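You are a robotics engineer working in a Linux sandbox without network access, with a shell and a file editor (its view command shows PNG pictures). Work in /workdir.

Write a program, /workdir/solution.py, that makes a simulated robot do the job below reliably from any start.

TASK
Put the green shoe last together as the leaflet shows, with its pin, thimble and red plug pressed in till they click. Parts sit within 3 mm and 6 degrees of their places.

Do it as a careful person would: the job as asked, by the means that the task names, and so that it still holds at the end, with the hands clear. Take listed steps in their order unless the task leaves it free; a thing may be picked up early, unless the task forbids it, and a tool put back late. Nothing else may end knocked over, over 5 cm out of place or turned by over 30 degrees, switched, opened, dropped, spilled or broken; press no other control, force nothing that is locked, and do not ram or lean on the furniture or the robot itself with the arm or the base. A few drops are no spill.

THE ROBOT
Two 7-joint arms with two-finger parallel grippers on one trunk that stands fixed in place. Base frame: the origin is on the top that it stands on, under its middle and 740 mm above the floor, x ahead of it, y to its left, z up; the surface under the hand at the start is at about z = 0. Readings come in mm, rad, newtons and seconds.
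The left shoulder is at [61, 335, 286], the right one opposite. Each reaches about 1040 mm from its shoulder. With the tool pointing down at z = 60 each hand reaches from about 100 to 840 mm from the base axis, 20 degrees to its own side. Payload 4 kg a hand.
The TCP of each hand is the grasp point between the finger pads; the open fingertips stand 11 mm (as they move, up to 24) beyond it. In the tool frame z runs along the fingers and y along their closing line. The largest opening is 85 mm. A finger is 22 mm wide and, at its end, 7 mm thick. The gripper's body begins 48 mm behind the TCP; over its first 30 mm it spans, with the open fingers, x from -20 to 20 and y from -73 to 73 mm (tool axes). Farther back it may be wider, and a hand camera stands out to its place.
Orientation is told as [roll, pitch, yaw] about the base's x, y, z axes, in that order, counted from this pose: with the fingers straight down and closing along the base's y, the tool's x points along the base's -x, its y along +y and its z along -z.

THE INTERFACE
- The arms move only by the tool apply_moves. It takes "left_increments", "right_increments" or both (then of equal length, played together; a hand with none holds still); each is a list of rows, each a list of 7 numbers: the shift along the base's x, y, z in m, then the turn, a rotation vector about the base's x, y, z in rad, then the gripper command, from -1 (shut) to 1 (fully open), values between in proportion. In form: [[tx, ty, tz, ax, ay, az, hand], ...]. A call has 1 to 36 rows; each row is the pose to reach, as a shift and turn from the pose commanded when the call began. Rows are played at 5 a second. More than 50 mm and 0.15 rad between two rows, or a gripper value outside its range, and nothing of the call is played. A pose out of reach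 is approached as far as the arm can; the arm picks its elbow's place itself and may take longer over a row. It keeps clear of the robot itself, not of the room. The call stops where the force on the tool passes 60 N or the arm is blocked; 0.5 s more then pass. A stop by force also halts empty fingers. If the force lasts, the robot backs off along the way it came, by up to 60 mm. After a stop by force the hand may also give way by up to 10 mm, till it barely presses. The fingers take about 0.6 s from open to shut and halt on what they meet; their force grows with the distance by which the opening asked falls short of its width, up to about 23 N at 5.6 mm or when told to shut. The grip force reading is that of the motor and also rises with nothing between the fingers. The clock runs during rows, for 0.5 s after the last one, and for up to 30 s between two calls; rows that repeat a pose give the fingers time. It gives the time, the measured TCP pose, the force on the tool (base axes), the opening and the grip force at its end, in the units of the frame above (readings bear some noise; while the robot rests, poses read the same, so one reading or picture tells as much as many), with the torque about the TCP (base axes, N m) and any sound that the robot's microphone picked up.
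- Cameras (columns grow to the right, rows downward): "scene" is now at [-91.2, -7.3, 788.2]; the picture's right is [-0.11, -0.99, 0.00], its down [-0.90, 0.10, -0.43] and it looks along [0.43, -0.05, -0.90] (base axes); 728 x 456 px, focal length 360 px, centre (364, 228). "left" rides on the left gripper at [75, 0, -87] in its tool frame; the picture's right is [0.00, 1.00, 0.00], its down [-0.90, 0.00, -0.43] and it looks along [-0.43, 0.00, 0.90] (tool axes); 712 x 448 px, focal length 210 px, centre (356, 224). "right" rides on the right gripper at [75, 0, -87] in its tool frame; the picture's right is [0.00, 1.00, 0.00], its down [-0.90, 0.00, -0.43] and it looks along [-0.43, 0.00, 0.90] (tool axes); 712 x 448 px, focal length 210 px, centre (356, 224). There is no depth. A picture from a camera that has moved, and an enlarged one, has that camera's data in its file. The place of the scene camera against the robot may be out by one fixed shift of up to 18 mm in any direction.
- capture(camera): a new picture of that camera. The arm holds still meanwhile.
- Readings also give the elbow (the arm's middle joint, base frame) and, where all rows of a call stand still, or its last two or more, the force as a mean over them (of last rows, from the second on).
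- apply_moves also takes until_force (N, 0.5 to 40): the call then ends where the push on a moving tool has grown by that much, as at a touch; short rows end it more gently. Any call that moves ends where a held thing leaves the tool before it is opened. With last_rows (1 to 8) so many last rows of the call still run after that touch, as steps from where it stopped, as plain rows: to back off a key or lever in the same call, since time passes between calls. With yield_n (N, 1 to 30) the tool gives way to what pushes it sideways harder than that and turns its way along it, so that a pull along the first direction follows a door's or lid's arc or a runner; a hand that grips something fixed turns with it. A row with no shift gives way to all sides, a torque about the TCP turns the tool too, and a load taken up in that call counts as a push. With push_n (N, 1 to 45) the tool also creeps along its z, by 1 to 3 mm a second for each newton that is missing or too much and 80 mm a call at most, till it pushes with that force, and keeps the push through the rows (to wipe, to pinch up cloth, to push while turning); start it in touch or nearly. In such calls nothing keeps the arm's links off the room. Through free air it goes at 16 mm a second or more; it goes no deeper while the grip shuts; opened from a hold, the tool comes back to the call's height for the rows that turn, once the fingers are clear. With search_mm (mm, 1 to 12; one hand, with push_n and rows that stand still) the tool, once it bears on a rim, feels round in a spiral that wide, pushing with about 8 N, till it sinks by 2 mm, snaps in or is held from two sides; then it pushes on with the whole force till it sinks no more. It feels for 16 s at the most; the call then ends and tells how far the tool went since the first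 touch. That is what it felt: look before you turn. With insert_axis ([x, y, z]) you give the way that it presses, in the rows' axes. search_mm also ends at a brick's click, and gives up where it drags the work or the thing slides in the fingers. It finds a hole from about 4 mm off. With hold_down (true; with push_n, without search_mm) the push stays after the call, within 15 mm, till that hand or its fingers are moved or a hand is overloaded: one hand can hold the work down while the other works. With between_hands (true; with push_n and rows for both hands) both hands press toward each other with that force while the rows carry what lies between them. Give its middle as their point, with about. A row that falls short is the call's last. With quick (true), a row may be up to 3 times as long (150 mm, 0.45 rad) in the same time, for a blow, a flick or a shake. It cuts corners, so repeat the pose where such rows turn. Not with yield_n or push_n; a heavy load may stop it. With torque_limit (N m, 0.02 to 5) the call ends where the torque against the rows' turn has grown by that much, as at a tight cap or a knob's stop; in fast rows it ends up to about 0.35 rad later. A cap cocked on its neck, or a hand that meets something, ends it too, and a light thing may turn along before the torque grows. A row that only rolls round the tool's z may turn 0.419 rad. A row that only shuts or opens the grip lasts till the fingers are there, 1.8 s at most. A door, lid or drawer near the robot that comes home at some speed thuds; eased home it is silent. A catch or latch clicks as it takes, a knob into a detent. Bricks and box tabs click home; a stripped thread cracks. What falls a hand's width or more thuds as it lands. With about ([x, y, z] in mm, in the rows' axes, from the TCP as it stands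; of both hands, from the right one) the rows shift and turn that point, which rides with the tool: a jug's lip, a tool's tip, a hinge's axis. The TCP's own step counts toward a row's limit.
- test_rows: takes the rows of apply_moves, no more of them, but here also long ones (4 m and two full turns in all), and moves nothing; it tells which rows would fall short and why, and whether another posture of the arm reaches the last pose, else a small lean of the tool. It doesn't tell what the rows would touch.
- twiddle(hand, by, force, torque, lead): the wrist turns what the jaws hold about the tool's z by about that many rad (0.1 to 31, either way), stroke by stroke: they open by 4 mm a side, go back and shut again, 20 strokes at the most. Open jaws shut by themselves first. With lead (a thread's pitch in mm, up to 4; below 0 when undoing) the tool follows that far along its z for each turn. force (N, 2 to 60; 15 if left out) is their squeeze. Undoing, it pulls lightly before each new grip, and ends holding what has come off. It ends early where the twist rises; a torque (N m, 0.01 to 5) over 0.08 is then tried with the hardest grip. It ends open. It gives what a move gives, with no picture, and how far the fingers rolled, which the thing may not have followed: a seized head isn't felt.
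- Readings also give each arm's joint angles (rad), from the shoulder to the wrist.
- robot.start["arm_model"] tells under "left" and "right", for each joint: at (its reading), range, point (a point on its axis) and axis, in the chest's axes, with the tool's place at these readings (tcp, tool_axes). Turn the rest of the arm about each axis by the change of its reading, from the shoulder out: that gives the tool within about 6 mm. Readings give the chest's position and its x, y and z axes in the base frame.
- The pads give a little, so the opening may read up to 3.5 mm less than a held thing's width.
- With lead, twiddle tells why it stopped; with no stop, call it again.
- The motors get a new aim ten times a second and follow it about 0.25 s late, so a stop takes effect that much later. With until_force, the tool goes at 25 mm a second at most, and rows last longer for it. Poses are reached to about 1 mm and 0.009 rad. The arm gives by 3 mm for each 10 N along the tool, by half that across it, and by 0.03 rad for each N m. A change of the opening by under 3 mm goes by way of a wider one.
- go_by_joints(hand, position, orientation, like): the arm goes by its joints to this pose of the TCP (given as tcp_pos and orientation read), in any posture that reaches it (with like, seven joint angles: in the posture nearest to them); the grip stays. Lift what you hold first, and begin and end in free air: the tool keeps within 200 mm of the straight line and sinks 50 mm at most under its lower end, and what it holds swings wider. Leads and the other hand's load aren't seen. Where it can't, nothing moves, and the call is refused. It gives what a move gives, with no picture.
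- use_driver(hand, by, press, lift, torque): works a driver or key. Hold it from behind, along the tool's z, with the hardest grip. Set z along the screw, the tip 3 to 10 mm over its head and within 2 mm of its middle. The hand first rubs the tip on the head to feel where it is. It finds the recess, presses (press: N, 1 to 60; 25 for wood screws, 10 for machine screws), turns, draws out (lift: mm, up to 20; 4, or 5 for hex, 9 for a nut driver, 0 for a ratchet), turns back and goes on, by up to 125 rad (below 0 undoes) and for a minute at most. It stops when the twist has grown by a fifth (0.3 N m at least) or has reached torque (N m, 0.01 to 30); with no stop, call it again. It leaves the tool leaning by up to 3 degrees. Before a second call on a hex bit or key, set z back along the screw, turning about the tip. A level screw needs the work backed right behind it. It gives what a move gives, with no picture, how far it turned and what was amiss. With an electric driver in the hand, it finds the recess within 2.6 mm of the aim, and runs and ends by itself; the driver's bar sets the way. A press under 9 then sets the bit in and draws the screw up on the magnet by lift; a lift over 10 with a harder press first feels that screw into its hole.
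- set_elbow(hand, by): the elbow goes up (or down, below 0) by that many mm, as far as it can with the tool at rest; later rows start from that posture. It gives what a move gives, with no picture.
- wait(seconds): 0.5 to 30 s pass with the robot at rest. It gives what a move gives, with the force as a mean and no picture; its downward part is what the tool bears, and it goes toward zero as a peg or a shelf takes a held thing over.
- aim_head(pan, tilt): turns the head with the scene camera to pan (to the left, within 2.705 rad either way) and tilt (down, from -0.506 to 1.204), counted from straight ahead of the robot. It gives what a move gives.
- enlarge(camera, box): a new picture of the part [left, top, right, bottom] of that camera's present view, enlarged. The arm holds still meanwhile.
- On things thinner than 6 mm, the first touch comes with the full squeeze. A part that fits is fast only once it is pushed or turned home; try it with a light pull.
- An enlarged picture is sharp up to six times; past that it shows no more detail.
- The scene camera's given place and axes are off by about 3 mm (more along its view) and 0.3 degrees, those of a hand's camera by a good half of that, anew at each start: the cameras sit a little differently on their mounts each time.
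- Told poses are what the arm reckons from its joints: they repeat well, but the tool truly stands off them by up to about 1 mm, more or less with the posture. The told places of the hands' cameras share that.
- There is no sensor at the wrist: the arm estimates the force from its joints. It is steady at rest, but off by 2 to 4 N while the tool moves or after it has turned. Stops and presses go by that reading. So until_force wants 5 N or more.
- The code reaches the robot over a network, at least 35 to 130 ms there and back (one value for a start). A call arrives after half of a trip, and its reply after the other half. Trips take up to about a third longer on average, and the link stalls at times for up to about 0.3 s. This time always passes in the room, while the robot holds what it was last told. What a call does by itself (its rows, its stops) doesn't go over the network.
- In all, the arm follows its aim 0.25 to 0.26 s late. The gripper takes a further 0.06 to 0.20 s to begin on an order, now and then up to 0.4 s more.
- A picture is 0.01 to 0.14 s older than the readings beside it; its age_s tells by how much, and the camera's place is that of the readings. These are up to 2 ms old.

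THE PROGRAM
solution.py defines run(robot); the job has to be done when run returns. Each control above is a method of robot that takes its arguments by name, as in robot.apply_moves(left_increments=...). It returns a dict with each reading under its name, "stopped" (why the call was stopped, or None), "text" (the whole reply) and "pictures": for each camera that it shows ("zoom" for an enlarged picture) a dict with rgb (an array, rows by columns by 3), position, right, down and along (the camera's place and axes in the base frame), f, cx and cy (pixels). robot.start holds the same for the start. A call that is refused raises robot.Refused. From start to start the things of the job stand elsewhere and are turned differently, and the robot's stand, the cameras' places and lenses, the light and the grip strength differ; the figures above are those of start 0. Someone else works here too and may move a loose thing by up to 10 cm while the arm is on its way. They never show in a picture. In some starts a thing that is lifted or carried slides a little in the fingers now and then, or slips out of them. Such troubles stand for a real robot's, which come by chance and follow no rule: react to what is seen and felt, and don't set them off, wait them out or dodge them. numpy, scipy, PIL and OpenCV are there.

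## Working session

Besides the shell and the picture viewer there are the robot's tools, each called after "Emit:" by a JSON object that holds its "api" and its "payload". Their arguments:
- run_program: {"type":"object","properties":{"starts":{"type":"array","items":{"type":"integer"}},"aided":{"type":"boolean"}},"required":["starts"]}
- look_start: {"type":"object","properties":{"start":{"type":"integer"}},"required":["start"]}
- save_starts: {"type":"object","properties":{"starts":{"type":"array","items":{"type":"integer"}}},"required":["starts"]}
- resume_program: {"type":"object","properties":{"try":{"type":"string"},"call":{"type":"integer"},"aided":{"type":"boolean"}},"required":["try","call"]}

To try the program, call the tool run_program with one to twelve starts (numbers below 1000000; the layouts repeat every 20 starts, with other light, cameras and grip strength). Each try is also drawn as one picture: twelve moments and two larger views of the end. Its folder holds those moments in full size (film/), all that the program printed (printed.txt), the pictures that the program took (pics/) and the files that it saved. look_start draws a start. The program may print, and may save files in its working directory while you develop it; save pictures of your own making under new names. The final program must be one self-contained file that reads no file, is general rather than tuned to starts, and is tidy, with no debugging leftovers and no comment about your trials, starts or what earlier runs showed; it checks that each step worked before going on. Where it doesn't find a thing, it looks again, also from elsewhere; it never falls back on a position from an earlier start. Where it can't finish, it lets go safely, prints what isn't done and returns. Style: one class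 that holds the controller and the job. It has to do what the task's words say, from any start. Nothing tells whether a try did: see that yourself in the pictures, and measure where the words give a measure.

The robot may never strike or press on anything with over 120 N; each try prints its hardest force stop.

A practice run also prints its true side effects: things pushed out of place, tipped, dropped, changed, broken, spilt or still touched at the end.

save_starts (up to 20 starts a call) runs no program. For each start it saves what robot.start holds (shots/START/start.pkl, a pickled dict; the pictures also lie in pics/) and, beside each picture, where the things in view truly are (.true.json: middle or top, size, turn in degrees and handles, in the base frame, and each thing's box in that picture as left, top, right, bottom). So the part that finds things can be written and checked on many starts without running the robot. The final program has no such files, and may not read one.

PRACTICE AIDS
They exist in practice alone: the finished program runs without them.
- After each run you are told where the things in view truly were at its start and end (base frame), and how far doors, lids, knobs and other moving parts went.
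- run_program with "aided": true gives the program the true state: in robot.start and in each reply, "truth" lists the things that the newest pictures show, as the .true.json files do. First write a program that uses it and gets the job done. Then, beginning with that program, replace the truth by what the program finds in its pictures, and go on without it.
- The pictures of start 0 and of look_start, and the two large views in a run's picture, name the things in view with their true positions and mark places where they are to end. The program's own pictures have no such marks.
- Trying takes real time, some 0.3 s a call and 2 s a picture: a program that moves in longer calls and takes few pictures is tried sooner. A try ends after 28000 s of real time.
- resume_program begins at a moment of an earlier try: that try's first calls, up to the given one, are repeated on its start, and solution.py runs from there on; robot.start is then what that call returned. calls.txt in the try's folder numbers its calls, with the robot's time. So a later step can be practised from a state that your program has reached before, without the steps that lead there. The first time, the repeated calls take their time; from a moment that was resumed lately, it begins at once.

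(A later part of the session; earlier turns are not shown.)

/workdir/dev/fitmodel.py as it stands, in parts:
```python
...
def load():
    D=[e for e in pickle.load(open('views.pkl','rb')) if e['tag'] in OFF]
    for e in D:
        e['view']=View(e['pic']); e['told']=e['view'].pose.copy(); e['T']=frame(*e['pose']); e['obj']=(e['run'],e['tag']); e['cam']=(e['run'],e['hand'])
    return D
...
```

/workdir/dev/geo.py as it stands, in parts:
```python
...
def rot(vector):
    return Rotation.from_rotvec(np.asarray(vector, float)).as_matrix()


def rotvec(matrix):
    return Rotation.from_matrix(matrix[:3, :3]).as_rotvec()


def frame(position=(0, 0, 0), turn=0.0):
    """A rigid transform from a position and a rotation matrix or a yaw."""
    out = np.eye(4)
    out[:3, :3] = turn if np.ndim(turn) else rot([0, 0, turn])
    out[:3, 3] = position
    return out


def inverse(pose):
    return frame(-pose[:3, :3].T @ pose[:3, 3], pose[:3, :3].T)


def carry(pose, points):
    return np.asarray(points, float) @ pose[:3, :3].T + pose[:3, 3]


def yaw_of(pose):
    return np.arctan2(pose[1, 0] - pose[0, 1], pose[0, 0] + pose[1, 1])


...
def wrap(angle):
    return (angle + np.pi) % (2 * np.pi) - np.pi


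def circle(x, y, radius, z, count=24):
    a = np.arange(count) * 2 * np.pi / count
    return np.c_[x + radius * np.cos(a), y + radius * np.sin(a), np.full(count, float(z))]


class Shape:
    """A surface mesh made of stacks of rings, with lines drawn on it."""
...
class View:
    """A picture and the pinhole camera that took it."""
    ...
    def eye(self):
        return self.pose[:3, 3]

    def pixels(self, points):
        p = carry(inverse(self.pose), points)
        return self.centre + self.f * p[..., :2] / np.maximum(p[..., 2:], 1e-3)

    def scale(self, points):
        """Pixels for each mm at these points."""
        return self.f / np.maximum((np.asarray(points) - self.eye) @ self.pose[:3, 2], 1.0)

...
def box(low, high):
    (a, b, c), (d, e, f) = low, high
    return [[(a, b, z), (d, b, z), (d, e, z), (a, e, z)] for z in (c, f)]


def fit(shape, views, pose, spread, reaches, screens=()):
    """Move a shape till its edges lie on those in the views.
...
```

```bash
cd /workdir/dev
python3 - <<'EOF'
import pickle, numpy as np
table,p,cams,objs=pickle.load(open('fit.pkl','rb'))
rows='\n'.join('    ['+', '.join(f'{v:.1f}' for v in r)+'],' for r in table)
open('parts.py','w').write('''

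# The three green parts share one frame: x from the joint toward the toe, y from the dovetail's middle, z from the sole.
# Each row is a cross-section of the whole last: x, middle y, height and eight half-widths from the sole up.
SECTIONS = np.array([
'''+rows+'''
])
SEAT, HEEL_WALL, TOE_STEP, HEEL_TOP = 36.0, -32.0, 44.0, 78.0
PIN_HOLE, THIMBLE_HOLE, PLUG_HOLE = (21.05, 0.0), (-79.8, 5.6), (-50.8, 6.6)


def loft(back, front, low=0.0, high=np.inf, ends=(0.0, 0.0)):
    """The rings of the last between two sections and two heights; ends shifts the first and the last ring."""
    rings = []
    for x, y, top, *widths in SECTIONS[(SECTIONS[:, 0] >= back) & (SECTIONS[:, 0] <= front)]:
        k = min(1.0, top / 42)
        levels = np.array([0, 3 * k, 12 * k, 24 * k, SEAT * k, (SEAT * k + top - 2 * k) / 2, top - 2 * k, top])
        z = np.clip(levels, low, high)
        w = np.interp(z, levels, widths)
        x += ends[0] * (x == back) + ends[1] * (x == front)
        rings.append(np.c_[np.full(16, x), np.r_[y - w, y + w[::-1]], np.r_[z, z[::-1]]])
    return rings


def rim(centre, radius, z=None):
    """The closed edge of a round hole; with no height given it lies on the last's top."""
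    ring = circle(*centre, radius, z or 0)
    if z is None:
        ring[:, 2] = np.interp(ring[:, 0], SECTIONS[:, 0], SECTIONS[:, 2])
    return np.vstack([ring, ring[:1]])


def turned(profile, centre=(0, 0), count=32):
    return [circle(*centre, radius, z, count) for radius, z in profile]


def dovetail(z, inset):
    return [(0.5, inset - 7.95, z), (inset - 18, inset - 13, z), (inset - 18, 13 - inset, z), (0.5, 7.95 - inset, z)]


FORE, HEEL, INSTEP = "last forepart", "last heel part", "instep block"
PIN, THIMBLE, PLUG = "lock pin", "steel thimble", "size plug"
LEAFLET, BIN, HOLDER = "leaflet", "parts bin", "fittings holder"
SHAPES = {
    FORE: Shape([loft(0, TOE_STEP, high=SEAT, ends=(0, 0.43)) + loft(TOE_STEP, 200, ends=(0.43, 0)),
                 [dovetail(0, 0), dovetail(33.5, 0), dovetail(SEAT, 1.85)],
                 turned([(3, SEAT), (3, 43.3), (1.5, 45)], (-8.95, 0), 12)],
                [rim(PIN_HOLE, 3.2, SEAT)],
                hidden=lambda p: (abs(p[:, 0]) < 0.6) & (abs(p[:, 1]) < 5.5), smooth=lambda p: p[:, 0] > 46),
    HEEL: Shape([loft(-200, HEEL_WALL, ends=(0, -0.2)) + loft(HEEL_WALL, 0, high=SEAT, ends=(-0.2, -0.15))],
                [rim(THIMBLE_HOLE, 7.2), rim(PLUG_HOLE, 7.2),
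                 [(-0.15, -8.4, 0), (-0.15, -8.4, SEAT), (-18.1, -13.4, SEAT),
                  (-18.1, 13.4, SEAT), (-0.15, 8.4, SEAT), (-0.15, 8.4, 0)]],
                hidden=lambda p: (p[:, 0] > -1) & (abs(p[:, 1]) < 8.3), smooth=lambda p: p[:, 0] < -90),
    INSTEP: Shape([loft(HEEL_WALL, TOE_STEP, low=SEAT, ends=(0, 0.15))], [rim(PIN_HOLE, 7.7)]),
    PIN: Shape([turned([(2.4, 0), (3, 0.8), (3, 23), (6.5, 23), (6.5, 33), (5.7, 34)])]),
    THIMBLE: Shape([turned([(6.3, 0), (7, 0.8), (7, 30), (9, 30), (9, 32)])], [rim((0, 0), 5, 32)]),
    PLUG: Shape([turned([(6.3, 0), (7, 0.8), (7, 12.3), (6.3, 13)])]),
    LEAFLET: Shape([[[(0, y, 1), (1.5, y, 0), (154.5, y, 264), (153, y, 265)] for y in (-210, 210)]]),
    BIN: Shape([box((-117.5, -75, 0), (117.5, 75, 125))]),
    HOLDER: Shape([box((-66, -24, 0), (66, 24, 16))], [rim((0, 0), 7.5, 16)]),
}
''')
EOF
cat > /tmp/q.py <<'EOF'
exec(open('/workdir/dev/geo.py').read()+open('/workdir/dev/parts.py').read())
for n in (FORE,HEEL,INSTEP):
    s=SHAPES[n]; c=s.points[s.faces]; v=np.linalg.det(c)/6; print(n,v.sum()/1000,(c.sum(1)/4*v[:,None]).sum(0)/v.sum(),s.middle,len(s.faces))
EOF
python3 /tmp/q.py
cat > e5.py <<'EOF'

import pickle
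DOWN = np.diag([-1.0, 1.0, -1.0])
OFF = {FORE: (-50.1, -5.8, 0), HEEL: (55, -3, 0), INSTEP: (-6.1, -3.4, -36), PIN: (0, 0, 0), THIMBLE: (0, 0, 0), PLUG: (0, 0, 0)}
FLAT = [3, 3, 1.0, 1e-4, 1e-4, 0.05]
def tip(w): return -32.5 + np.sqrt(57.1 ** 2 - (w / 2 - 4.9) ** 2) + 0.5
def pads(w):
    t = tip(w)
    return Shape([[[(-11, y, t - 37.5), (11, y, t - 37.5), (11, y, t - 2), (9, y, t), (-9, y, t), (-11, y, t - 2)] for y in (s * w / 2, s * (w / 2 + 7))] for s in (-1, 1)])
def screen(w):
    t = tip(w)
    return Shape([[[(-12, s * (w / 2), t + .5), (12, s * (w / 2), t + .5), (12, s * (w / 2 + 13), t + .5), (-12, s * (w / 2 + 13), t + .5)],
                   [(-12, s * (w / 2), t - 36), (12, s * (w / 2), t - 36), (12, s * (w / 2 + 14), t - 36), (-12, s * (w / 2 + 14), t - 36)],
                   [(-16, s * (w / 2), t - 37), (16, s * (w / 2), t - 37), (16, s * (w / 2 + 33), t - 37), (-16, s * (w / 2 + 33), t - 37)],
                   [(-20, s * 5, -80), (20, s * 5, -80), (20, s * 73, -80), (-20, s * 73, -80)]] for s in (-1, 1)] + [box((-17, -35, -80), (17, 35, -49))])
def tool(p, yaw, pitch=0): return frame(p, rot([0, 0, yaw]) @ rot([0, pitch, 0]) @ DOWN)
def shifted(T, d): return frame(T[:3, 3] + d, T[:3, :3])
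def show(T): return f"{T[:3,3].round(2)} r{np.degrees(rotvec(T)).round(2)}"
class J:
    def __init__(s, robot):
        s.robot = robot; s.now = robot.start; s.log = []; s.truth = {}
        s.w = {'left': 85.0, 'right': 85.0}; s.off = {h: np.zeros(3) for h in s.w}
        s.eye = {h: View(robot.start['pictures'][h]) for h in s.w}
        s.mount = {h: inverse(s.pose(h)) @ s.eye[h].pose for h in s.w}
        for t in robot.start.get('truth') or []: s.truth[t['name']] = t
    def call(s, name, **k):
        r = getattr(s.robot, name)(**k)
        if 'left_tcp_pos' in r: s.now = r
        for t in r.get('truth') or []: s.truth[t['name']] = t
        extra = [l for l in r['text'].split('\n') if not l.startswith(('left_', 'right_', 'time', 'chest', 'head', 'left joints', 'right joints'))]
        if extra and name not in ('enlarge',): print('   >>', name, extra, r['stopped'])
        return r
    def pose(s, h): return frame(s.now[h + '_tcp_pos'], Rotation.from_euler('xyz', s.now[h + '_orientation']).as_matrix() @ DOWN)
    def az(s, h, T): w = carry(T, (0, 0, -310)); return np.arctan2(w[1] - (333 if h == 'left' else -333), w[0] - 60)
    def move(s, h, B, wind=False, step=30, hold=0, **kw):
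        A = s.pose(h); ya, yb = yaw_of(A[:3, :3] @ DOWN), yaw_of(B[:3, :3] @ DOWN); d = wrap(yb - ya)
        if wind:
            j7 = s.now[h + '_joint angles'][6]; psi = np.pi - j7 if h == 'left' else np.pi + j7
            y0 = s.az(h, A) + psi + wrap(ya - s.az(h, A) - psi); d = s.az(h, B) + (yb - s.az(h, B)) % (2 * np.pi) - y0
        ta, tb = (rotvec(T[:3, :3] @ DOWN @ rot([0, 0, -y])) for T, y in ((A, ya), (B, yb)))
        n = int(max(1, np.ceil(np.linalg.norm(B[:3, 3] - A[:3, 3]) / step), np.ceil((abs(d) + np.linalg.norm(tb - ta)) / 0.13)))
        way = [frame(A[:3, 3] + (B[:3, 3] - A[:3, 3]) * k, rot(ta + (tb - ta) * k) @ rot([0, 0, ya + d * k]) @ DOWN) for k in np.arange(1, n + 1) / n] + [B] * hold
        for i in range(0, len(way), 20):
            A = s.pose(h)
            rows = [[float(v) for v in (*(T[:3, 3] - A[:3, 3]) / 1000, *rotvec(T @ inverse(A)), s.w[h] / 42.5 - 1)] for T in way[i:i + 20]]
            r = s.call('apply_moves', **{h + '_increments': rows}, **kw)
            if r['stopped']: break
        return r
    def settle(s, h, B):
        for k in range(4):
            s.move(h, B, hold=1); A = s.pose(h); e = B[:3, 3] - A[:3, 3]; a = rotvec(B @ inverse(A))
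            print('      settle', e.round(2), a.round(4))
            if np.linalg.norm(e) < 0.2 and np.linalg.norm(a) < 0.003: break
    def grip(s, h, w):
        s.w[h] = w; s.call('apply_moves', **{h + '_increments': [[0, 0, 0, 0, 0, 0, w / 42.5 - 1]] * 3})
    def st(s, h, t=''):
        n = s.now; print(t, 't', n['time'], n[h + '_tcp_pos'], 'F', n[h + '_force'], 'w', n[h + '_gripper_width'], 'g', n[h + '_grip_force'])
    def zoom(s, h, pts, m=8):
        e = s.eye[h]; e.pose = s.pose(h) @ s.mount[h]; uv = e.pixels(pts); g = m * np.median(e.scale(pts))
        lo, hi = np.clip(uv.min(0) - g, 0, e.size - 20), np.clip(uv.max(0) + g, 20, e.size)
        r = s.call('enlarge', camera=h, box=[int(v) for v in (*lo, *hi)]); v = View(r['pictures']['zoom'])
        v.pose[:3, 3] += s.pose(h)[:3, :3] @ s.off[h]; return v
    def measure(s, h, nm, T, spread, reaches=(5, 4, 3, 2, 1.2, 1.2, .7, .7), screens=(), tag=''):
        S = SHAPES[nm]; v = s.zoom(h, carry(T, S.body)); sc = [(screen(s.now[h + '_gripper_width']), s.pose(h)), *screens]
        F, share = fit(S, [v], T, spread, reaches, sc)
        print('  fit', tag, nm, round(share, 2), 'moved', (carry(F, S.middle) - carry(T, S.middle)).round(2), np.degrees(rotvec(F @ inverse(T))).round(2))
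        s.log.append(dict(tag=tag + nm[-6:], name=nm, pic=dict(rgb=v.rgb, position=v.eye.copy(), right=v.pose[:3, 0], down=v.pose[:3, 1], along=v.pose[:3, 2], f=v.f, cx=v.centre[0], cy=v.centre[1]), T=F, T0=T, tool=s.pose(h), w=s.now[h + '_gripper_width']))
        return F
    def calib(s, h):
        S = pads(s.now[h + '_gripper_width']); T = s.pose(h); v = s.zoom(h, carry(T, S.body), 5)
        F, sh = fit(S, [v], T, [3, 3, 3, 1e-4, 1e-4, 1e-4], [4, 4, 3, 2, 1, 1, .6]); s.off[h] = -(inverse(T) @ F)[:3, 3]; print('calib', h, s.off[h].round(2), sh)
    def true(s, nm):
        t = s.truth[nm]; return frame([*t['centre'][:2], t['foot_top_z'][0]], np.radians(t['yaw'])) @ frame(OFF[nm])
    def park(s, h):
        T = s.pose(h); s.move(h, shifted(T, [0, 0, max(0, 330 - T[2, 3])]))
        s.move(h, tool([330, 430 if h == 'left' else -400, 330], np.pi), wind=True); s.call('set_elbow', hand=h, by=200)
    def pick(s, h, nm, G, width, side, opening, twist=0):
        P = s.true(nm)
        def grasp(P):
            yaw = yaw_of(P) + twist + (np.pi if side > 0 else 0) if side else s.az(h, tool(P[:3, 3], 0)) + np.pi
            return tool(carry(P, G) + [0, 0, tip(width)], yaw)
        s.move(h, shifted(grasp(P), [0, 0, 200]), wind=True); s.call('set_elbow', hand=h, by=200)
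        s.call('capture', camera=h); P = s.true(nm)
        s.move(h, shifted(grasp(P), [0, 0, 95 if side else 45]), hold=1)
        P = s.measure(h, nm, P, FLAT, tag='table '); s.w[h] = opening
        s.settle(h, shifted(grasp(P), [0, 0, 70 if side else 20]))
        s.move(h, grasp(P), until_force=8); s.st(h, 'down'); s.settle(h, grasp(P))
        s.grip(h, 0); s.st(h, 'shut'); held = inverse(s.pose(h)) @ P
        s.move(h, shifted(s.pose(h), [0, 0, 30]), step=10, hold=2); s.st(h, 'up')
        held = inverse(s.pose(h)) @ s.measure(h, nm, s.pose(h) @ held, [3, 3, 3, .1, .1, .1], tag='held ')
        s.move(h, shifted(s.pose(h), [0, 0, 70]))
        return held
    def place(s, h, nm, held, base, B, local, rise, shift, side):
        def goal(B, dz, dx=0):
            P = B @ frame(local)
            if not side:
                y = s.az(h, tool(P[:3, 3], 0)) + np.pi
                P = frame(P[:3, 3], y - yaw_of((inverse(held))[:3, :3] @ DOWN))
            return shifted(P @ frame([dx, 0, 0]) @ inverse(held), [0, 0, dz])
        T = goal(B, rise); T = shifted(T, -T[:3, 0] * shift * [1, 1, 0])
        s.move(h, shifted(T, [0, 0, 40]), wind=True); s.move(h, T, hold=1)
        B = s.measure(h, base, B, FLAT, screens=[(SHAPES[nm], s.pose(h) @ held)], tag='base ')
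        s.move(h, goal(B, rise), hold=1)
        held = inverse(s.pose(h)) @ s.measure(h, nm, s.pose(h) @ held, [2, 2, 2, .05, .05, .05], tag='held ')
        return goal, B, held
def run(robot):
    np.set_printoptions(suppress=True)
    s = J(robot)
    try:
        for h in ('left', 'right'): s.park(h); s.calib(h)
        h = 'right'
        held = s.pick(h, FORE, (46, 6.7, 5), 75, -1, 85)
        B = frame([280, 0, 0], -2.2)
        s.move(h, shifted(B @ inverse(held), [0, 0, 100]), wind=True); s.move(h, shifted(B @ inverse(held), [0, 0, 10]))
        s.move(h, shifted(B @ inverse(held), [0, 0, -3]), step=3, until_force=6); s.st(h, 'put'); print(show(s.pose(h) @ held))
        s.grip(h, 85); s.move(h, shifted(s.pose(h), [0, 0, 100])); s.park(h)
        h = 'left'
        held = s.pick(h, HEEL, (-68, 5, 26), 58, 1, 85, twist=-0.04)
        goal, B, held2 = s.place(h, HEEL, held, FORE, B, (0, 0, 0), 55, -30, 1)
        G = B @ inverse(held2)
        s.settle(h, shifted(G, [0, 0, 48]))
        s.move(h, shifted(G, [0, 0, -3]), step=4, until_force=8); s.st(h, 'put'); print(show(inverse(B) @ s.pose(h) @ held2))
        s.grip(h, 85); s.move(h, shifted(s.pose(h), [0, 0, 100]), hold=1)
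        H = s.measure(h, HEEL, B, FLAT, tag='done ')
        held = s.pick(h, INSTEP, (-8, 0, 41), 47, 1, 75)
        goal, B, held2 = s.place(h, INSTEP, held, FORE, B, (0, 0, 0), 50, -20, 1)
        G = B @ inverse(held2); ex = B[:3, 0]
        s.settle(h, shifted(G, [0, 0, 48] + 2.5 * ex)); s.move(h, shifted(G, [0, 0, 12] + 2.5 * ex), step=5, until_force=8); s.st(h, 'mid')
        s.settle(h, shifted(G, [0, 0, 11] + 0.3 * ex))
        s.move(h, shifted(G, [0, 0, -3]), step=2, until_force=8); s.st(h, 'put'); print(show(inverse(B) @ s.pose(h) @ held2))
        s.grip(h, 75); s.move(h, shifted(s.pose(h), [0, 0, 70]), hold=1)
        I = s.measure(h, INSTEP, B, [2, 2, 2, .05, .05, .05], tag='done '); s.w[h] = 85
        s.park(h)
        h = 'right'
        for nm, G, width, base, hole, z0, deep in ((PIN, (0, 0, 26), 13, INSTEP, PIN_HOLE, 55, 26), (THIMBLE, (0, 0, 26), 18, HEEL, THIMBLE_HOLE, 78, 24), (PLUG, (0, 0, 7), 14, HEEL, PLUG_HOLE, 78, 6)):
            held = s.pick(h, nm, G, width, 0, width + 20)
            goal, B2, held2 = s.place(h, nm, held, base, B, (*hole, z0), 25, 30, 0)
            T = goal(B2, 0) @ held @ inverse(held2)
            s.settle(h, shifted(T, [0, 0, 4]))
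            s.measure(h, nm, s.pose(h) @ held2, [2, 2, 2, .05, .05, .05], tag='near ')
            s.move(h, shifted(T, [0, 0, -deep]), step=2, until_force=6); s.st(h, 'put'); P = s.pose(h) @ held2; print(show(inverse(B2) @ P))
            s.measure(h, nm, P, [2, 2, 2, .05, .05, .05], tag='in ')
            s.grip(h, width + 10); s.move(h, shifted(s.pose(h), [0, 0, 25]), hold=1)
            P = s.measure(h, nm, P, [1, 1, 4, .02, .02, .02], tag='free '); print(show(inverse(B2) @ P))
            top = carry(P, [0, 0, SHAPES[nm].body[:, 2].max()]); s.grip(h, 0)
            R = s.pose(h)[:3, :3]; s.settle(h, frame(top + [0, 0, tip(0) + 3], R))
            for f in (6, 12, 20, 30):
                s.move(h, frame(top + [0, 0, tip(0) - 25], R), step=1.5, until_force=f); s.st(h, f'press {f}')
                if 'click' in s.now['text']: break
                s.move(h, frame(top + [0, 0, tip(0) + 3], R))
            s.move(h, shifted(s.pose(h), [0, 0, 45])); s.grip(h, 85)
            P = s.measure(h, nm, P, [1, 1, 6, .02, .02, .02], tag='end '); print(show(inverse(B2) @ P))
            s.move(h, shifted(s.pose(h), [0, 0, 70]))
        s.park(h)
    finally:
        pickle.dump(s.log, open('log.pkl', 'wb'))
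EOF
cat geo.py parts.py e5.py > ../solution.py
```

```text
last forepart 229.35208607539687 [46.00295532  5.73695602 16.18625973] [50.   6.7 22.5] 452
last heel part 330.1619574999999 [-58.64699677   3.3182646   32.17543182] [-54.575   3.4    39.05 ] 344
instep block 75.97437120833331 [-3.47896267  0.98260733 49.66971013] [ 6.075  2.3   57.   ] 124
```

Emit:
{"api": "run_program", "payload": {"starts": [15], "aided": true}}

```text
start 15: the program ran to its end; ended at 319 s after 259 calls; force stops 0; side effects: none; picture: runs/007_start15/film.png
truly, at the start (base frame, mm): last forepart middle [291.0, -70.0, 23.0], turned -138.0 degrees; last heel part middle [376.0, 112.0, 39.0], turned -35.0 degrees; instep block middle [237.0, 247.0, 21.0], turned -25.0 degrees; lock pin middle [433.0, -138.0, 17.0], turned -152.0 degrees; steel thimble middle [461.0, -233.0, 16.0], turned -160.0 degrees; size plug middle [281.0, -226.0, 7.0], turned 82.0 degrees; fittings holder middle [376.0, -320.0, 8.0], turned -90.0 degrees; leaflet middle [623.0, -80.0, 133.0], turned -90.0 degrees; parts bin middle [601.0, -525.0, 63.0], turned -94.0 degrees
truly, at the end (base frame, mm): last forepart middle [260.0, -41.0, 23.0], turned -126.0 degrees; last heel part middle [319.0, 46.0, 39.0], turned -127.0 degrees; instep block middle [237.0, 247.0, 21.0], turned -25.0 degrees; lock pin middle [272.0, -14.0, 35.0], turned -123.0 degrees; steel thimble middle [537.0, 260.0, 8.0], turned 135.0 degrees; size plug middle [316.0, 33.0, 85.0], turned 102.0 degrees; fittings holder middle [376.0, -320.0, 8.0], turned -90.0 degrees; parts bin middle [601.0, -525.0, 63.0], turned -94.0 degrees
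 the commanded pose now lies on the row's line, as far along as the tool got
put t 287.7 [316.3, 33.9, 113.5] F [1.5, 1.0, 1.9] w 13.6 g 33.9
[-51.     6.1   81.53] r[  -0.02   -0.27 -121.02]
  fit in  size plug 0.96 moved [-0.19 -0.35  5.38] [-8.18  5.16  0.14]
  fit free  size plug 0.49 moved [-0.4   1.01  0.22] [-0.85 -0.07 -0.02]
[-51.51   5.24  81.76] r[   0.99   -0.07 -121.04]
      settle [-0.93 -1.33 -1.29] [-0.0008  0.0006 -0.    ]
      settle [-0.53 -0.93 -0.99] [-0.0041  0.0029 -0.001 ]
      settle [-0.23  0.17 -1.09] [ 0.0005 -0.0028 -0.001 ]
      settle [-0.33 -0.03 -0.79] [ 0.006  -0.0019 -0.001 ]
   >> apply_moves ["stopped in row 4 (right hand): the force on the tool changed by as much as was asked; the commanded pose now lies on the row's line, as far along as the tool got"] stopped in row 4 (right hand): the force on the tool changed by as much as was asked; the commanded pose now lies on the row's line, as far along as the tool got
press 6 t 297.1 [316.6, 34.6, 123.7] F [0.3, 0.7, 1.6] w 0.0 g 24.4
   >> apply_moves ["stopped in row 7 (right hand): the force on the tool changed by as much as was asked; the commanded pose now lies on the row's line, as far along as the tool got"] stopped in row 7 (right hand): the force on the tool changed by as much as was asked; the commanded pose now lies on the row's line, as far along as the tool got
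press 12 t 299.6 [316.0, 34.8, 123.3] F [-0.2, 0.0, 1.8] w 0.0 g 24.6
   >> apply_moves ["stopped in row 10 (right hand): the force on the tool changed by as much as was asked; the commanded pose now lies on the row's line, as far along as the tool got"] stopped in row 10 (right hand): the force on the tool changed by as much as was asked; the commanded pose now lies on the row's line, as far along as the tool got
press 20 t 303.0 [315.9, 36.1, 122.2] F [-0.3, 1.5, 3.9] w 0.0 g 24.0
   >> apply_moves ["stopped in row 17 (right hand): the force on the tool changed by as much as was asked; the commanded pose now lies on the row's line, as far along as the tool got"] stopped in row 17 (right hand): the force on the tool changed by as much as was asked; the commanded pose now lies on the row's line, as far along as the tool got
press 30 t 307.7 [316.3, 34.4, 114.7] F [0.2, -0.1, 3.1] w 0.0 g 24.4
  fit end  size plug 0.92 moved [-0.35 -1.64 -2.25] [ 0.08  0.09 -0.08]
[-49.97   5.91  79.51] r[   0.91   -0.19 -121.13]
   >> set_elbow ['right hand out of reach, approached as far as the arm can: row 1'] None
```

```bash
cd /workdir; ls runs dev; cat runs/007_start15/printed.txt | head -150
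```

```text
dev:
base.py
cal0.py
cams0.pkl
e1.py
e2.py
e3.py
e4.py
e5.py
fit.pkl
fitmodel.py
geo.py
hull.py
hull_block.npz
hull_lpart.npz
hull_repart.npz
model.py
parts.py
rect2.py
rv.py
sheet.py
views.pkl

runs:
002_start3
003_start3
004_start15
004_start18
005_start15
006_start15
007_start15
   >> set_elbow ['left hand out of reach, approached as far as the arm can: row 1'] None
calib left [0.97 1.01 0.89] 0.7450143
   >> set_elbow ['right hand out of reach, approached as far as the arm can: row 1'] None
calib right [ 0.26 -0.45 -0.65] 0.85383624
   >> set_elbow ['right hand out of reach, approached as far as the arm can: row 1'] None
   >> capture ['taken'] None
  fit table  last forepart 0.96 moved [-0.16 -0.51  0.52] [-0.    0.    0.21]
      settle [ 0.48  0.17 -0.41] [ 0.0009  0.0035 -0.0028]
      settle [-0.92 -0.53  0.09] [-0.0028  0.0001  0.0022]
      settle [0.58 0.17 0.09] [-0.0028  0.0001  0.0022]
      settle [-0.72  0.27  0.09] [-0.0028  0.0001  0.0022]
down t 29.6 [294.2, -68.5, 20.4] F [0.8, 0.2, 0.6] w 85.3 g 0.0
      settle [ 0.18 -0.83 -0.31] [-0.0028  0.0001  0.0022]
      settle [-0.52  0.57 -0.41] [-0.0028  0.0001  0.0022]
      settle [ 0.58 -0.03  0.69] [ 0.0056 -0.0017  0.0022]
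      settle [-0.92 -0.23 -0.21] [-0.0028  0.0001 -0.0068]
shut t 34.9 [295.2, -68.3, 20.7] F [0.4, -1.6, 1.3] w 73.7 g 34.1
up t 36.6 [295.1, -68.5, 50.6] F [0.5, -0.2, -1.4] w 73.7 g 34.1
  fit held  last forepart 0.91 moved [ 0.73 -1.17 -0.04] [-0.03 -0.17 -0.49]
   >> apply_moves ["stopped in row 5 (right hand): the force on the tool changed by as much as was asked; the commanded pose now lies on the row's line, as far along as the tool got"] stopped in row 5 (right hand): the force on the tool changed by as much as was asked; the commanded pose now lies on the row's line, as far along as the tool got
put t 41.9 [259.2, -39.8, 21.0] F [-0.6, 0.3, -1.4] w 73.7 g 33.7
[281.31  -0.02   0.81] r[   0.13   -0.13 -126.19]
   >> set_elbow ['right hand out of reach, approached as far as the arm can: row 1'] None
   >> set_elbow ['left hand out of reach, approached as far as the arm can: row 1'] None
   >> capture ['taken'] None
  fit table  last heel part 0.98 moved [1.46 0.87 0.05] [ 0.   -0.   -0.19]
      settle [ 0.39 -0.41  0.22] [ 0.      0.     -0.0035]
      settle [-0.61 -0.01 -0.98] [0.     0.     0.0055]
      settle [0.49 0.09 0.42] [ 0.0012  0.0016 -0.0055]
      settle [0.39 0.09 0.42] [0.0012 0.0016 0.0035]
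down t 63.3 [368.0, 122.0, 46.1] F [-1.6, -0.3, 1.6] w 85.3 g 0.2
      settle [-0.81  0.39 -0.28] [ 0.      0.     -0.0055]
      settle [ 0.49 -0.31  0.32] [0.     0.     0.0055]
      settle [-0.61  0.39  0.12] [ 0.      0.     -0.0045]
      settle [ 0.49 -0.11  0.22] [0.     0.     0.0055]
shut t 68.6 [367.8, 122.3, 45.9] F [-1.5, 1.0, 0.6] w 54.8 g 33.3
up t 70.4 [367.2, 122.6, 75.5] F [1.5, -1.1, -2.3] w 54.8 g 33.9
  fit held  last heel part 0.96 moved [0.57 1.39 0.22] [-0.03 -0.22  0.3 ]
  fit base  last forepart 0.94 moved [ 2.83 -0.75 -0.05] [-0.    0.    0.13]
  fit held  last heel part 0.94 moved [ 1.11 -0.49 -0.09] [-0.06 -0.03 -0.06]
      settle [-0.36 -0.07 -0.28] [ 0.0065 -0.0013 -0.0008]
      settle [-0.16  0.83  0.32] [-0.0017  0.0028 -0.0008]
      settle [ 0.24 -0.67  0.32] [-0.0058 -0.0055 -0.0009]
      settle [0.04 0.23 0.32] [ 0.005  -0.     -0.0028]
   >> apply_moves ["stopped in row 13 (left hand): the force on the tool changed by as much as was asked; the commanded pose now lies on the row's line, as far along as the tool got"] stopped in row 13 (left hand): the force on the tool changed by as much as was asked; the commanded pose now lies on the row's line, as far along as the tool got
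put t 84.0 [325.2, 53.1, 55.0] F [-1.2, 0.5, -2.0] w 54.8 g 33.0
[-0.76  0.41  9.28] r[ 0.12 -0.    0.05]
  fit done  last heel part 0.28 moved [-0.15 -0.65  0.1 ] [-0.    0.    0.18]
   >> set_elbow ['left hand out of reach, approached as far as the arm can: row 1'] None
   >> capture ['taken'] None
  fit table  instep block 0.9 moved [0.74 1.47 0.08] [ 0.   -0.   -0.29]
   >> apply_moves ['left hand out of reach, approached as far as the arm can: row 1 (row 1: joint 4 at its end (1 is at the shoulder); short by 27.0 mm and 0.017 rad)'] None
      settle [ -0.96   1.71 -25.93] [-0.0039 -0.0037 -0.0089]
   >> apply_moves ['left hand out of reach, approached as far as the arm can: row 1 (row 1: joint 4 at its end (1 is at the shoulder); short by 24.0 mm and 0.017 rad)'] None
      settle [ -1.86   1.91 -23.73] [-0.0039 -0.0037 -0.0089]
   >> apply_moves ['left hand out of reach, approached as far as the arm can: row 1 (row 1: joint 4 at its end (1 is at the shoulder); short by 22.0 mm and 0.017 rad)'] None
      settle [ -2.76   2.41 -21.63] [-0.0039 -0.0037 -0.0089]
   >> apply_moves ['left hand out of reach, approached as far as the arm can: row 1 (row 1: joint 4 at its end (1 is at the shoulder); short by 20.0 mm and 0.017 rad)'] None
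      settle [ -2.96   2.81 -19.93] [-0.0069 -0.01   -0.0089]
   >> apply_moves ['left hand out of reach, approached as far as the arm can: row 1 (row 1: joint 4 at its end (1 is at the shoulder); short by 20.0 mm and 0.0 rad)'] None
down t 99.2 [227.1, 248.5, 114.5] F [-0.5, 0.3, 0.1] w 75.1 g 0.2
   >> apply_moves ['left hand out of reach, approached as far as the arm can: row 1 (row 1: joint 4 at its end (1 is at the shoulder); short by 26.0 mm and 0.0 rad)'] None
      settle [ -4.66   3.31 -84.53] [-0.0051 -0.0109 -0.0089]
   >> apply_moves ['left hand out of reach, approached as far as the arm can: row 1 (row 1: joint 4 at its end (1 is at the shoulder); short by 26.0 mm and 0.0 rad)'] None
      settle [ -5.26   3.71 -82.03] [-0.0097 -0.0208 -0.0089]
   >> apply_moves ['left hand out of reach, approached as far as the arm can: row 1 (row 1: joint 4 at its end (1 is at the shoulder); short by 25.0 mm and 0.017 rad)'] None
      settle [ -6.16   4.21 -79.83] [-0.0089 -0.019  -0.0089]
   >> apply_moves ['left hand out of reach, approached as far as the arm can: row 1 (row 1: joint 4 at its end (1 is at the shoulder); short by 24.0 mm and 0.017 rad)'] None
      settle [ -7.66   4.31 -76.83] [-0.0137 -0.0245 -0.0089]
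shut t 104.0 [231.2, 247.2, 103.7] F [0.8, 0.8, 1.2] w 0.0 g 24.6
up t 105.6 [230.2, 246.9, 133.9] F [-0.2, 1.2, -0.1] w 0.0 g 25.0
  fit held  instep block 0.2 moved [-0.28  1.13 -0.1 ] [-4.88 -0.04  3.73]
  fit base  last forepart 0.8 moved [-1.35 -3.59  0.01] [-0.    0.   -0.18]
  fit held  instep block 0.27 moved [-0.2   0.19 -0.41] [-0.18 -0.41 -1.55]
      settle [-0.06 -0.16 -0.25] [-0.0008 -0.0024  0.0015]
      settle [-0.06 -0.06  0.65] [0.0015 0.0071 0.0011]
      settle [ 0.24  0.24 -0.75] [-0.0008 -0.0024  0.0015]
      settle [0.14 0.14 0.35] [-0.0008 -0.0024  0.0015]
mid t 118.6 [272.4, -6.0, 151.7] F [2.1, -0.4, 1.3] w 0.0 g 24.4
      settle [ 0.53  0.02 -0.05] [ 0.0059  0.0013 -0.0071]
      settle [ 0.23 -0.28  0.05] [-0.0025  0.0052  0.0038]
      settle [-0.57  0.52 -0.15] [ 0.0048 -0.0067  0.0035]
      settle [ 0.53 -0.28  0.05] [-0.0025  0.0052 -0.0072]
put t 124.3 [273.7, -3.9, 137.6] F [1.4, -0.8, 0.8] w 0.0 g 24.3
[-0.17 -0.63 -2.18] r[-0.31  0.07 -0.07]
  fit done  instep block 0.16 moved [2.26 1.5  0.37] [1.32 0.06 0.1 ]
   >> set_elbow ['left hand out of reach, approached as far as the arm can: row 1'] None
   >> set_elbow ['right hand out of reach, approached as far as the arm can: row 1'] None
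   >> capture ['taken'] None
  fit table  lock pin 0.93 moved [-0.23 -0.17  0.08] [-0.    0.    0.02]
      settle [0.07 0.23 0.46] [0.0044 0.0023 0.001 ]
      settle [-0.63  0.13 -0.54] [-0.0027 -0.0014  0.001 ]
      settle [ 0.27 -0.17 -0.04] [-0.0027 -0.0014  0.001 ]
      settle [ 0.37 -0.17  0.16] [-0.0027 -0.0014  0.001 ]
down t 147.1 [432.7, -138.9, 51.4] F [-0.5, -0.3, 0.4] w 32.5 g 0.1
      settle [-0.43 -0.27 -0.24] [ 0.0059 -0.0048  0.002 ]
      settle [-0.03  0.43 -0.24] [-0.0026 -0.0036  0.002 ]
      settle [-0.23 -0.17 -0.24] [0.0008 0.0072 0.    ]
      settle [0.17 0.53 0.96] [-0.0027 -0.0014  0.001 ]
shut t 152.5 [432.6, -138.7, 50.2] F [0.7, 0.0, 1.3] w 12.8 g 33.6
up t 154.1 [432.6, -137.8, 80.7] F [-0.3, -0.5, -0.8] w 12.8 g 33.8
  fit held  lock pin 0.86 moved [-0.33 -0.32 -0.02] [ 0.46  0.32 -0.61]
  fit base  instep block 0.18 moved [-0.99 -0.4   0.03] [ 0.    0.   -1.17]
  fit held  lock pin 0.86 moved [ 0.8  -0.5  -0.38] [0.71 0.35 0.17]
      settle [0.26 0.43 0.33] [-0.0027 -0.0015 -0.0004]
      settle [-0.14  0.13  0.03] [ 0.0034 -0.0032 -0.0005]
      settle [-0.14  0.33  0.13] [-0.0036 -0.0009  0.0006]
      settle [-0.04  0.23  0.13] [-0.001   0.0082  0.0005]
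  fit near  lock pin 0.9 moved [-0.64 -0.14 -0.23] [-0.11 -0.12  0.11]
   >> apply_moves ["stopped in row 15 (right hand): the force on the tool changed by as much as was asked; the commanded pose now lies on the row's line, as far along as the tool got"] stopped in row 15 (right hand): the force on the tool changed by as much as was asked; the commanded pose now lies on the row's line, as far along as the tool got
put t 167.1 [265.8, -18.5, 83.3] F [0.8, -0.1, 1.3] w 12.8 g 33.6
[20.57 -1.46 32.84] r[ 0.72 -0.63  3.44]
  fit in  lock pin 0.9 moved [ 0.04 -0.33 -0.33] [ 1.06 -1.34  0.2 ]
  fit free  lock pin 0.97 moved [0.22 0.23 0.2 ] [ 0.26 -0.15  0.03]
[20.16 -1.43 33.04] r[ 0.7  -0.33  3.47]
      settle [0.18 0.72 0.01] [0. 0. 0.]
      settle [-0.12 -0.48  0.21] [0. 0. 0.]
      settle [-0.12 -0.38  0.21] [0. 0. 0.]
      settle [ 0.18  0.82 -0.89] [0. 0. 0.]
   >> apply_moves ["stopped in row 7 (right hand): the force on the tool changed by as much as was asked; the commanded pose now lies on the row's line, as far along as the tool got"] stopped in row 7 (right hand): the force on the tool changed by as much as was asked; the commanded pose now lies on the row's line, as far along as the tool got
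press 6 t 176.6 [267.3, -19.6, 89.9] F [1.5, -0.4, 1.0] w 0.0 g 27.3
   >> apply_moves ['heard: snap', "stopped in row 19 (right hand): the force on the tool changed by as much as was asked; the commanded pose now lies on the row's line, as far along as the tool got"] stopped in row 19 (right hand): the force on the tool changed by as much as was asked; the commanded pose now lies on the row's line, as far along as the tool got
press 12 t 181.7 [266.9, -19.9, 75.9] F [0.6, 1.1, 0.8] w 0.0 g 27.6
   >> apply_moves ["stopped in row 19 (right hand): the force on the tool changed by as much as was asked; the commanded pose now lies on the row's line, as far along as the tool got"] stopped in row 19 (right hand): the force on the tool changed by as much as was asked; the commanded pose now lies on the row's line, as far along as the tool got
press 20 t 186.9 [266.9, -19.8, 76.0] F [-0.5, 0.3, 3.0] w 0.0 g 27.0
press 30 t 192.0 [267.1, -19.4, 75.4] F [-1.7, -5.8, 22.6] w 0.0 g 24.0
  fit end  lock pin 0.21 moved [-0.36 -0.01  4.83] [0.2  0.01 0.  ]
[20.34 -1.75 37.86] r[ 0.57 -0.18  3.47]
   >> set_elbow ['right hand out of reach, approached as far as the arm can: row 1'] None
   >> capture ['taken'] None
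  fit table  steel thimble 0.92 moved [-0.79 -0.19 -0.92] [-0.    0.   -0.01]
      settle [ 0.81 -0.49  0.13] [-0.0017 -0.0056  0.0018]
      settle [ 0.01 -0.09  0.13] [0.0015 0.0024 0.0018]
      settle [-0.49  0.01  0.13] [ 0.0014  0.0024 -0.0072]
      settle [-0.49 -0.09  0.03] [0.0015 0.0024 0.0018]
down t 207.4 [459.5, -233.2, 50.2] F [1.4, -0.1, 1.1] w 38.3 g 0.0
      settle [-0.19  0.71 -0.07] [-0.0005  0.0019 -0.0002]
      settle [-0.49 -0.69 -0.07] [-0.0005  0.0019  0.0018]
      settle [0.31 0.41 0.03] [-0.0005  0.0019  0.0018]
      settle [ 0.01 -0.29  0.33] [-0.0015 -0.0024 -0.0052]
shut t 212.6 [460.2, -232.8, 49.8] F [0.1, 0.2, 0.9] w 17.7 g 33.3
up t 214.1 [459.5, -233.1, 79.6] F [-0.1, 0.2, -1.3] w 17.7 g 33.6
  fit held  steel thimble 0.93 moved [-0.81 -0.17 -0.53] [-0.55 -0.54 -0.3 ]
  fit base  last heel part 0.38 moved [1.79 1.37 0.03] [-0.   -0.    0.36]
  fit held  steel thimble 0.91 moved [ 0.12 -0.26 -0.29] [ 0.17 -0.07 -0.06]
      settle [-0.1  -0.08 -0.28] [-0.0013 -0.0036 -0.0078]
      settle [-0.1   0.12 -0.28] [0.0006 0.006  0.0031]
      settle [-0.2   0.12 -0.28] [-0.0008 -0.0028  0.0032]
      settle [-0.4  -0.08 -0.08] [-0.0024 -0.0016  0.0032]
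  fit near  steel thimble 0.89 moved [0.16 0.22 0.33] [ 0.86 -0.56  0.01]
```

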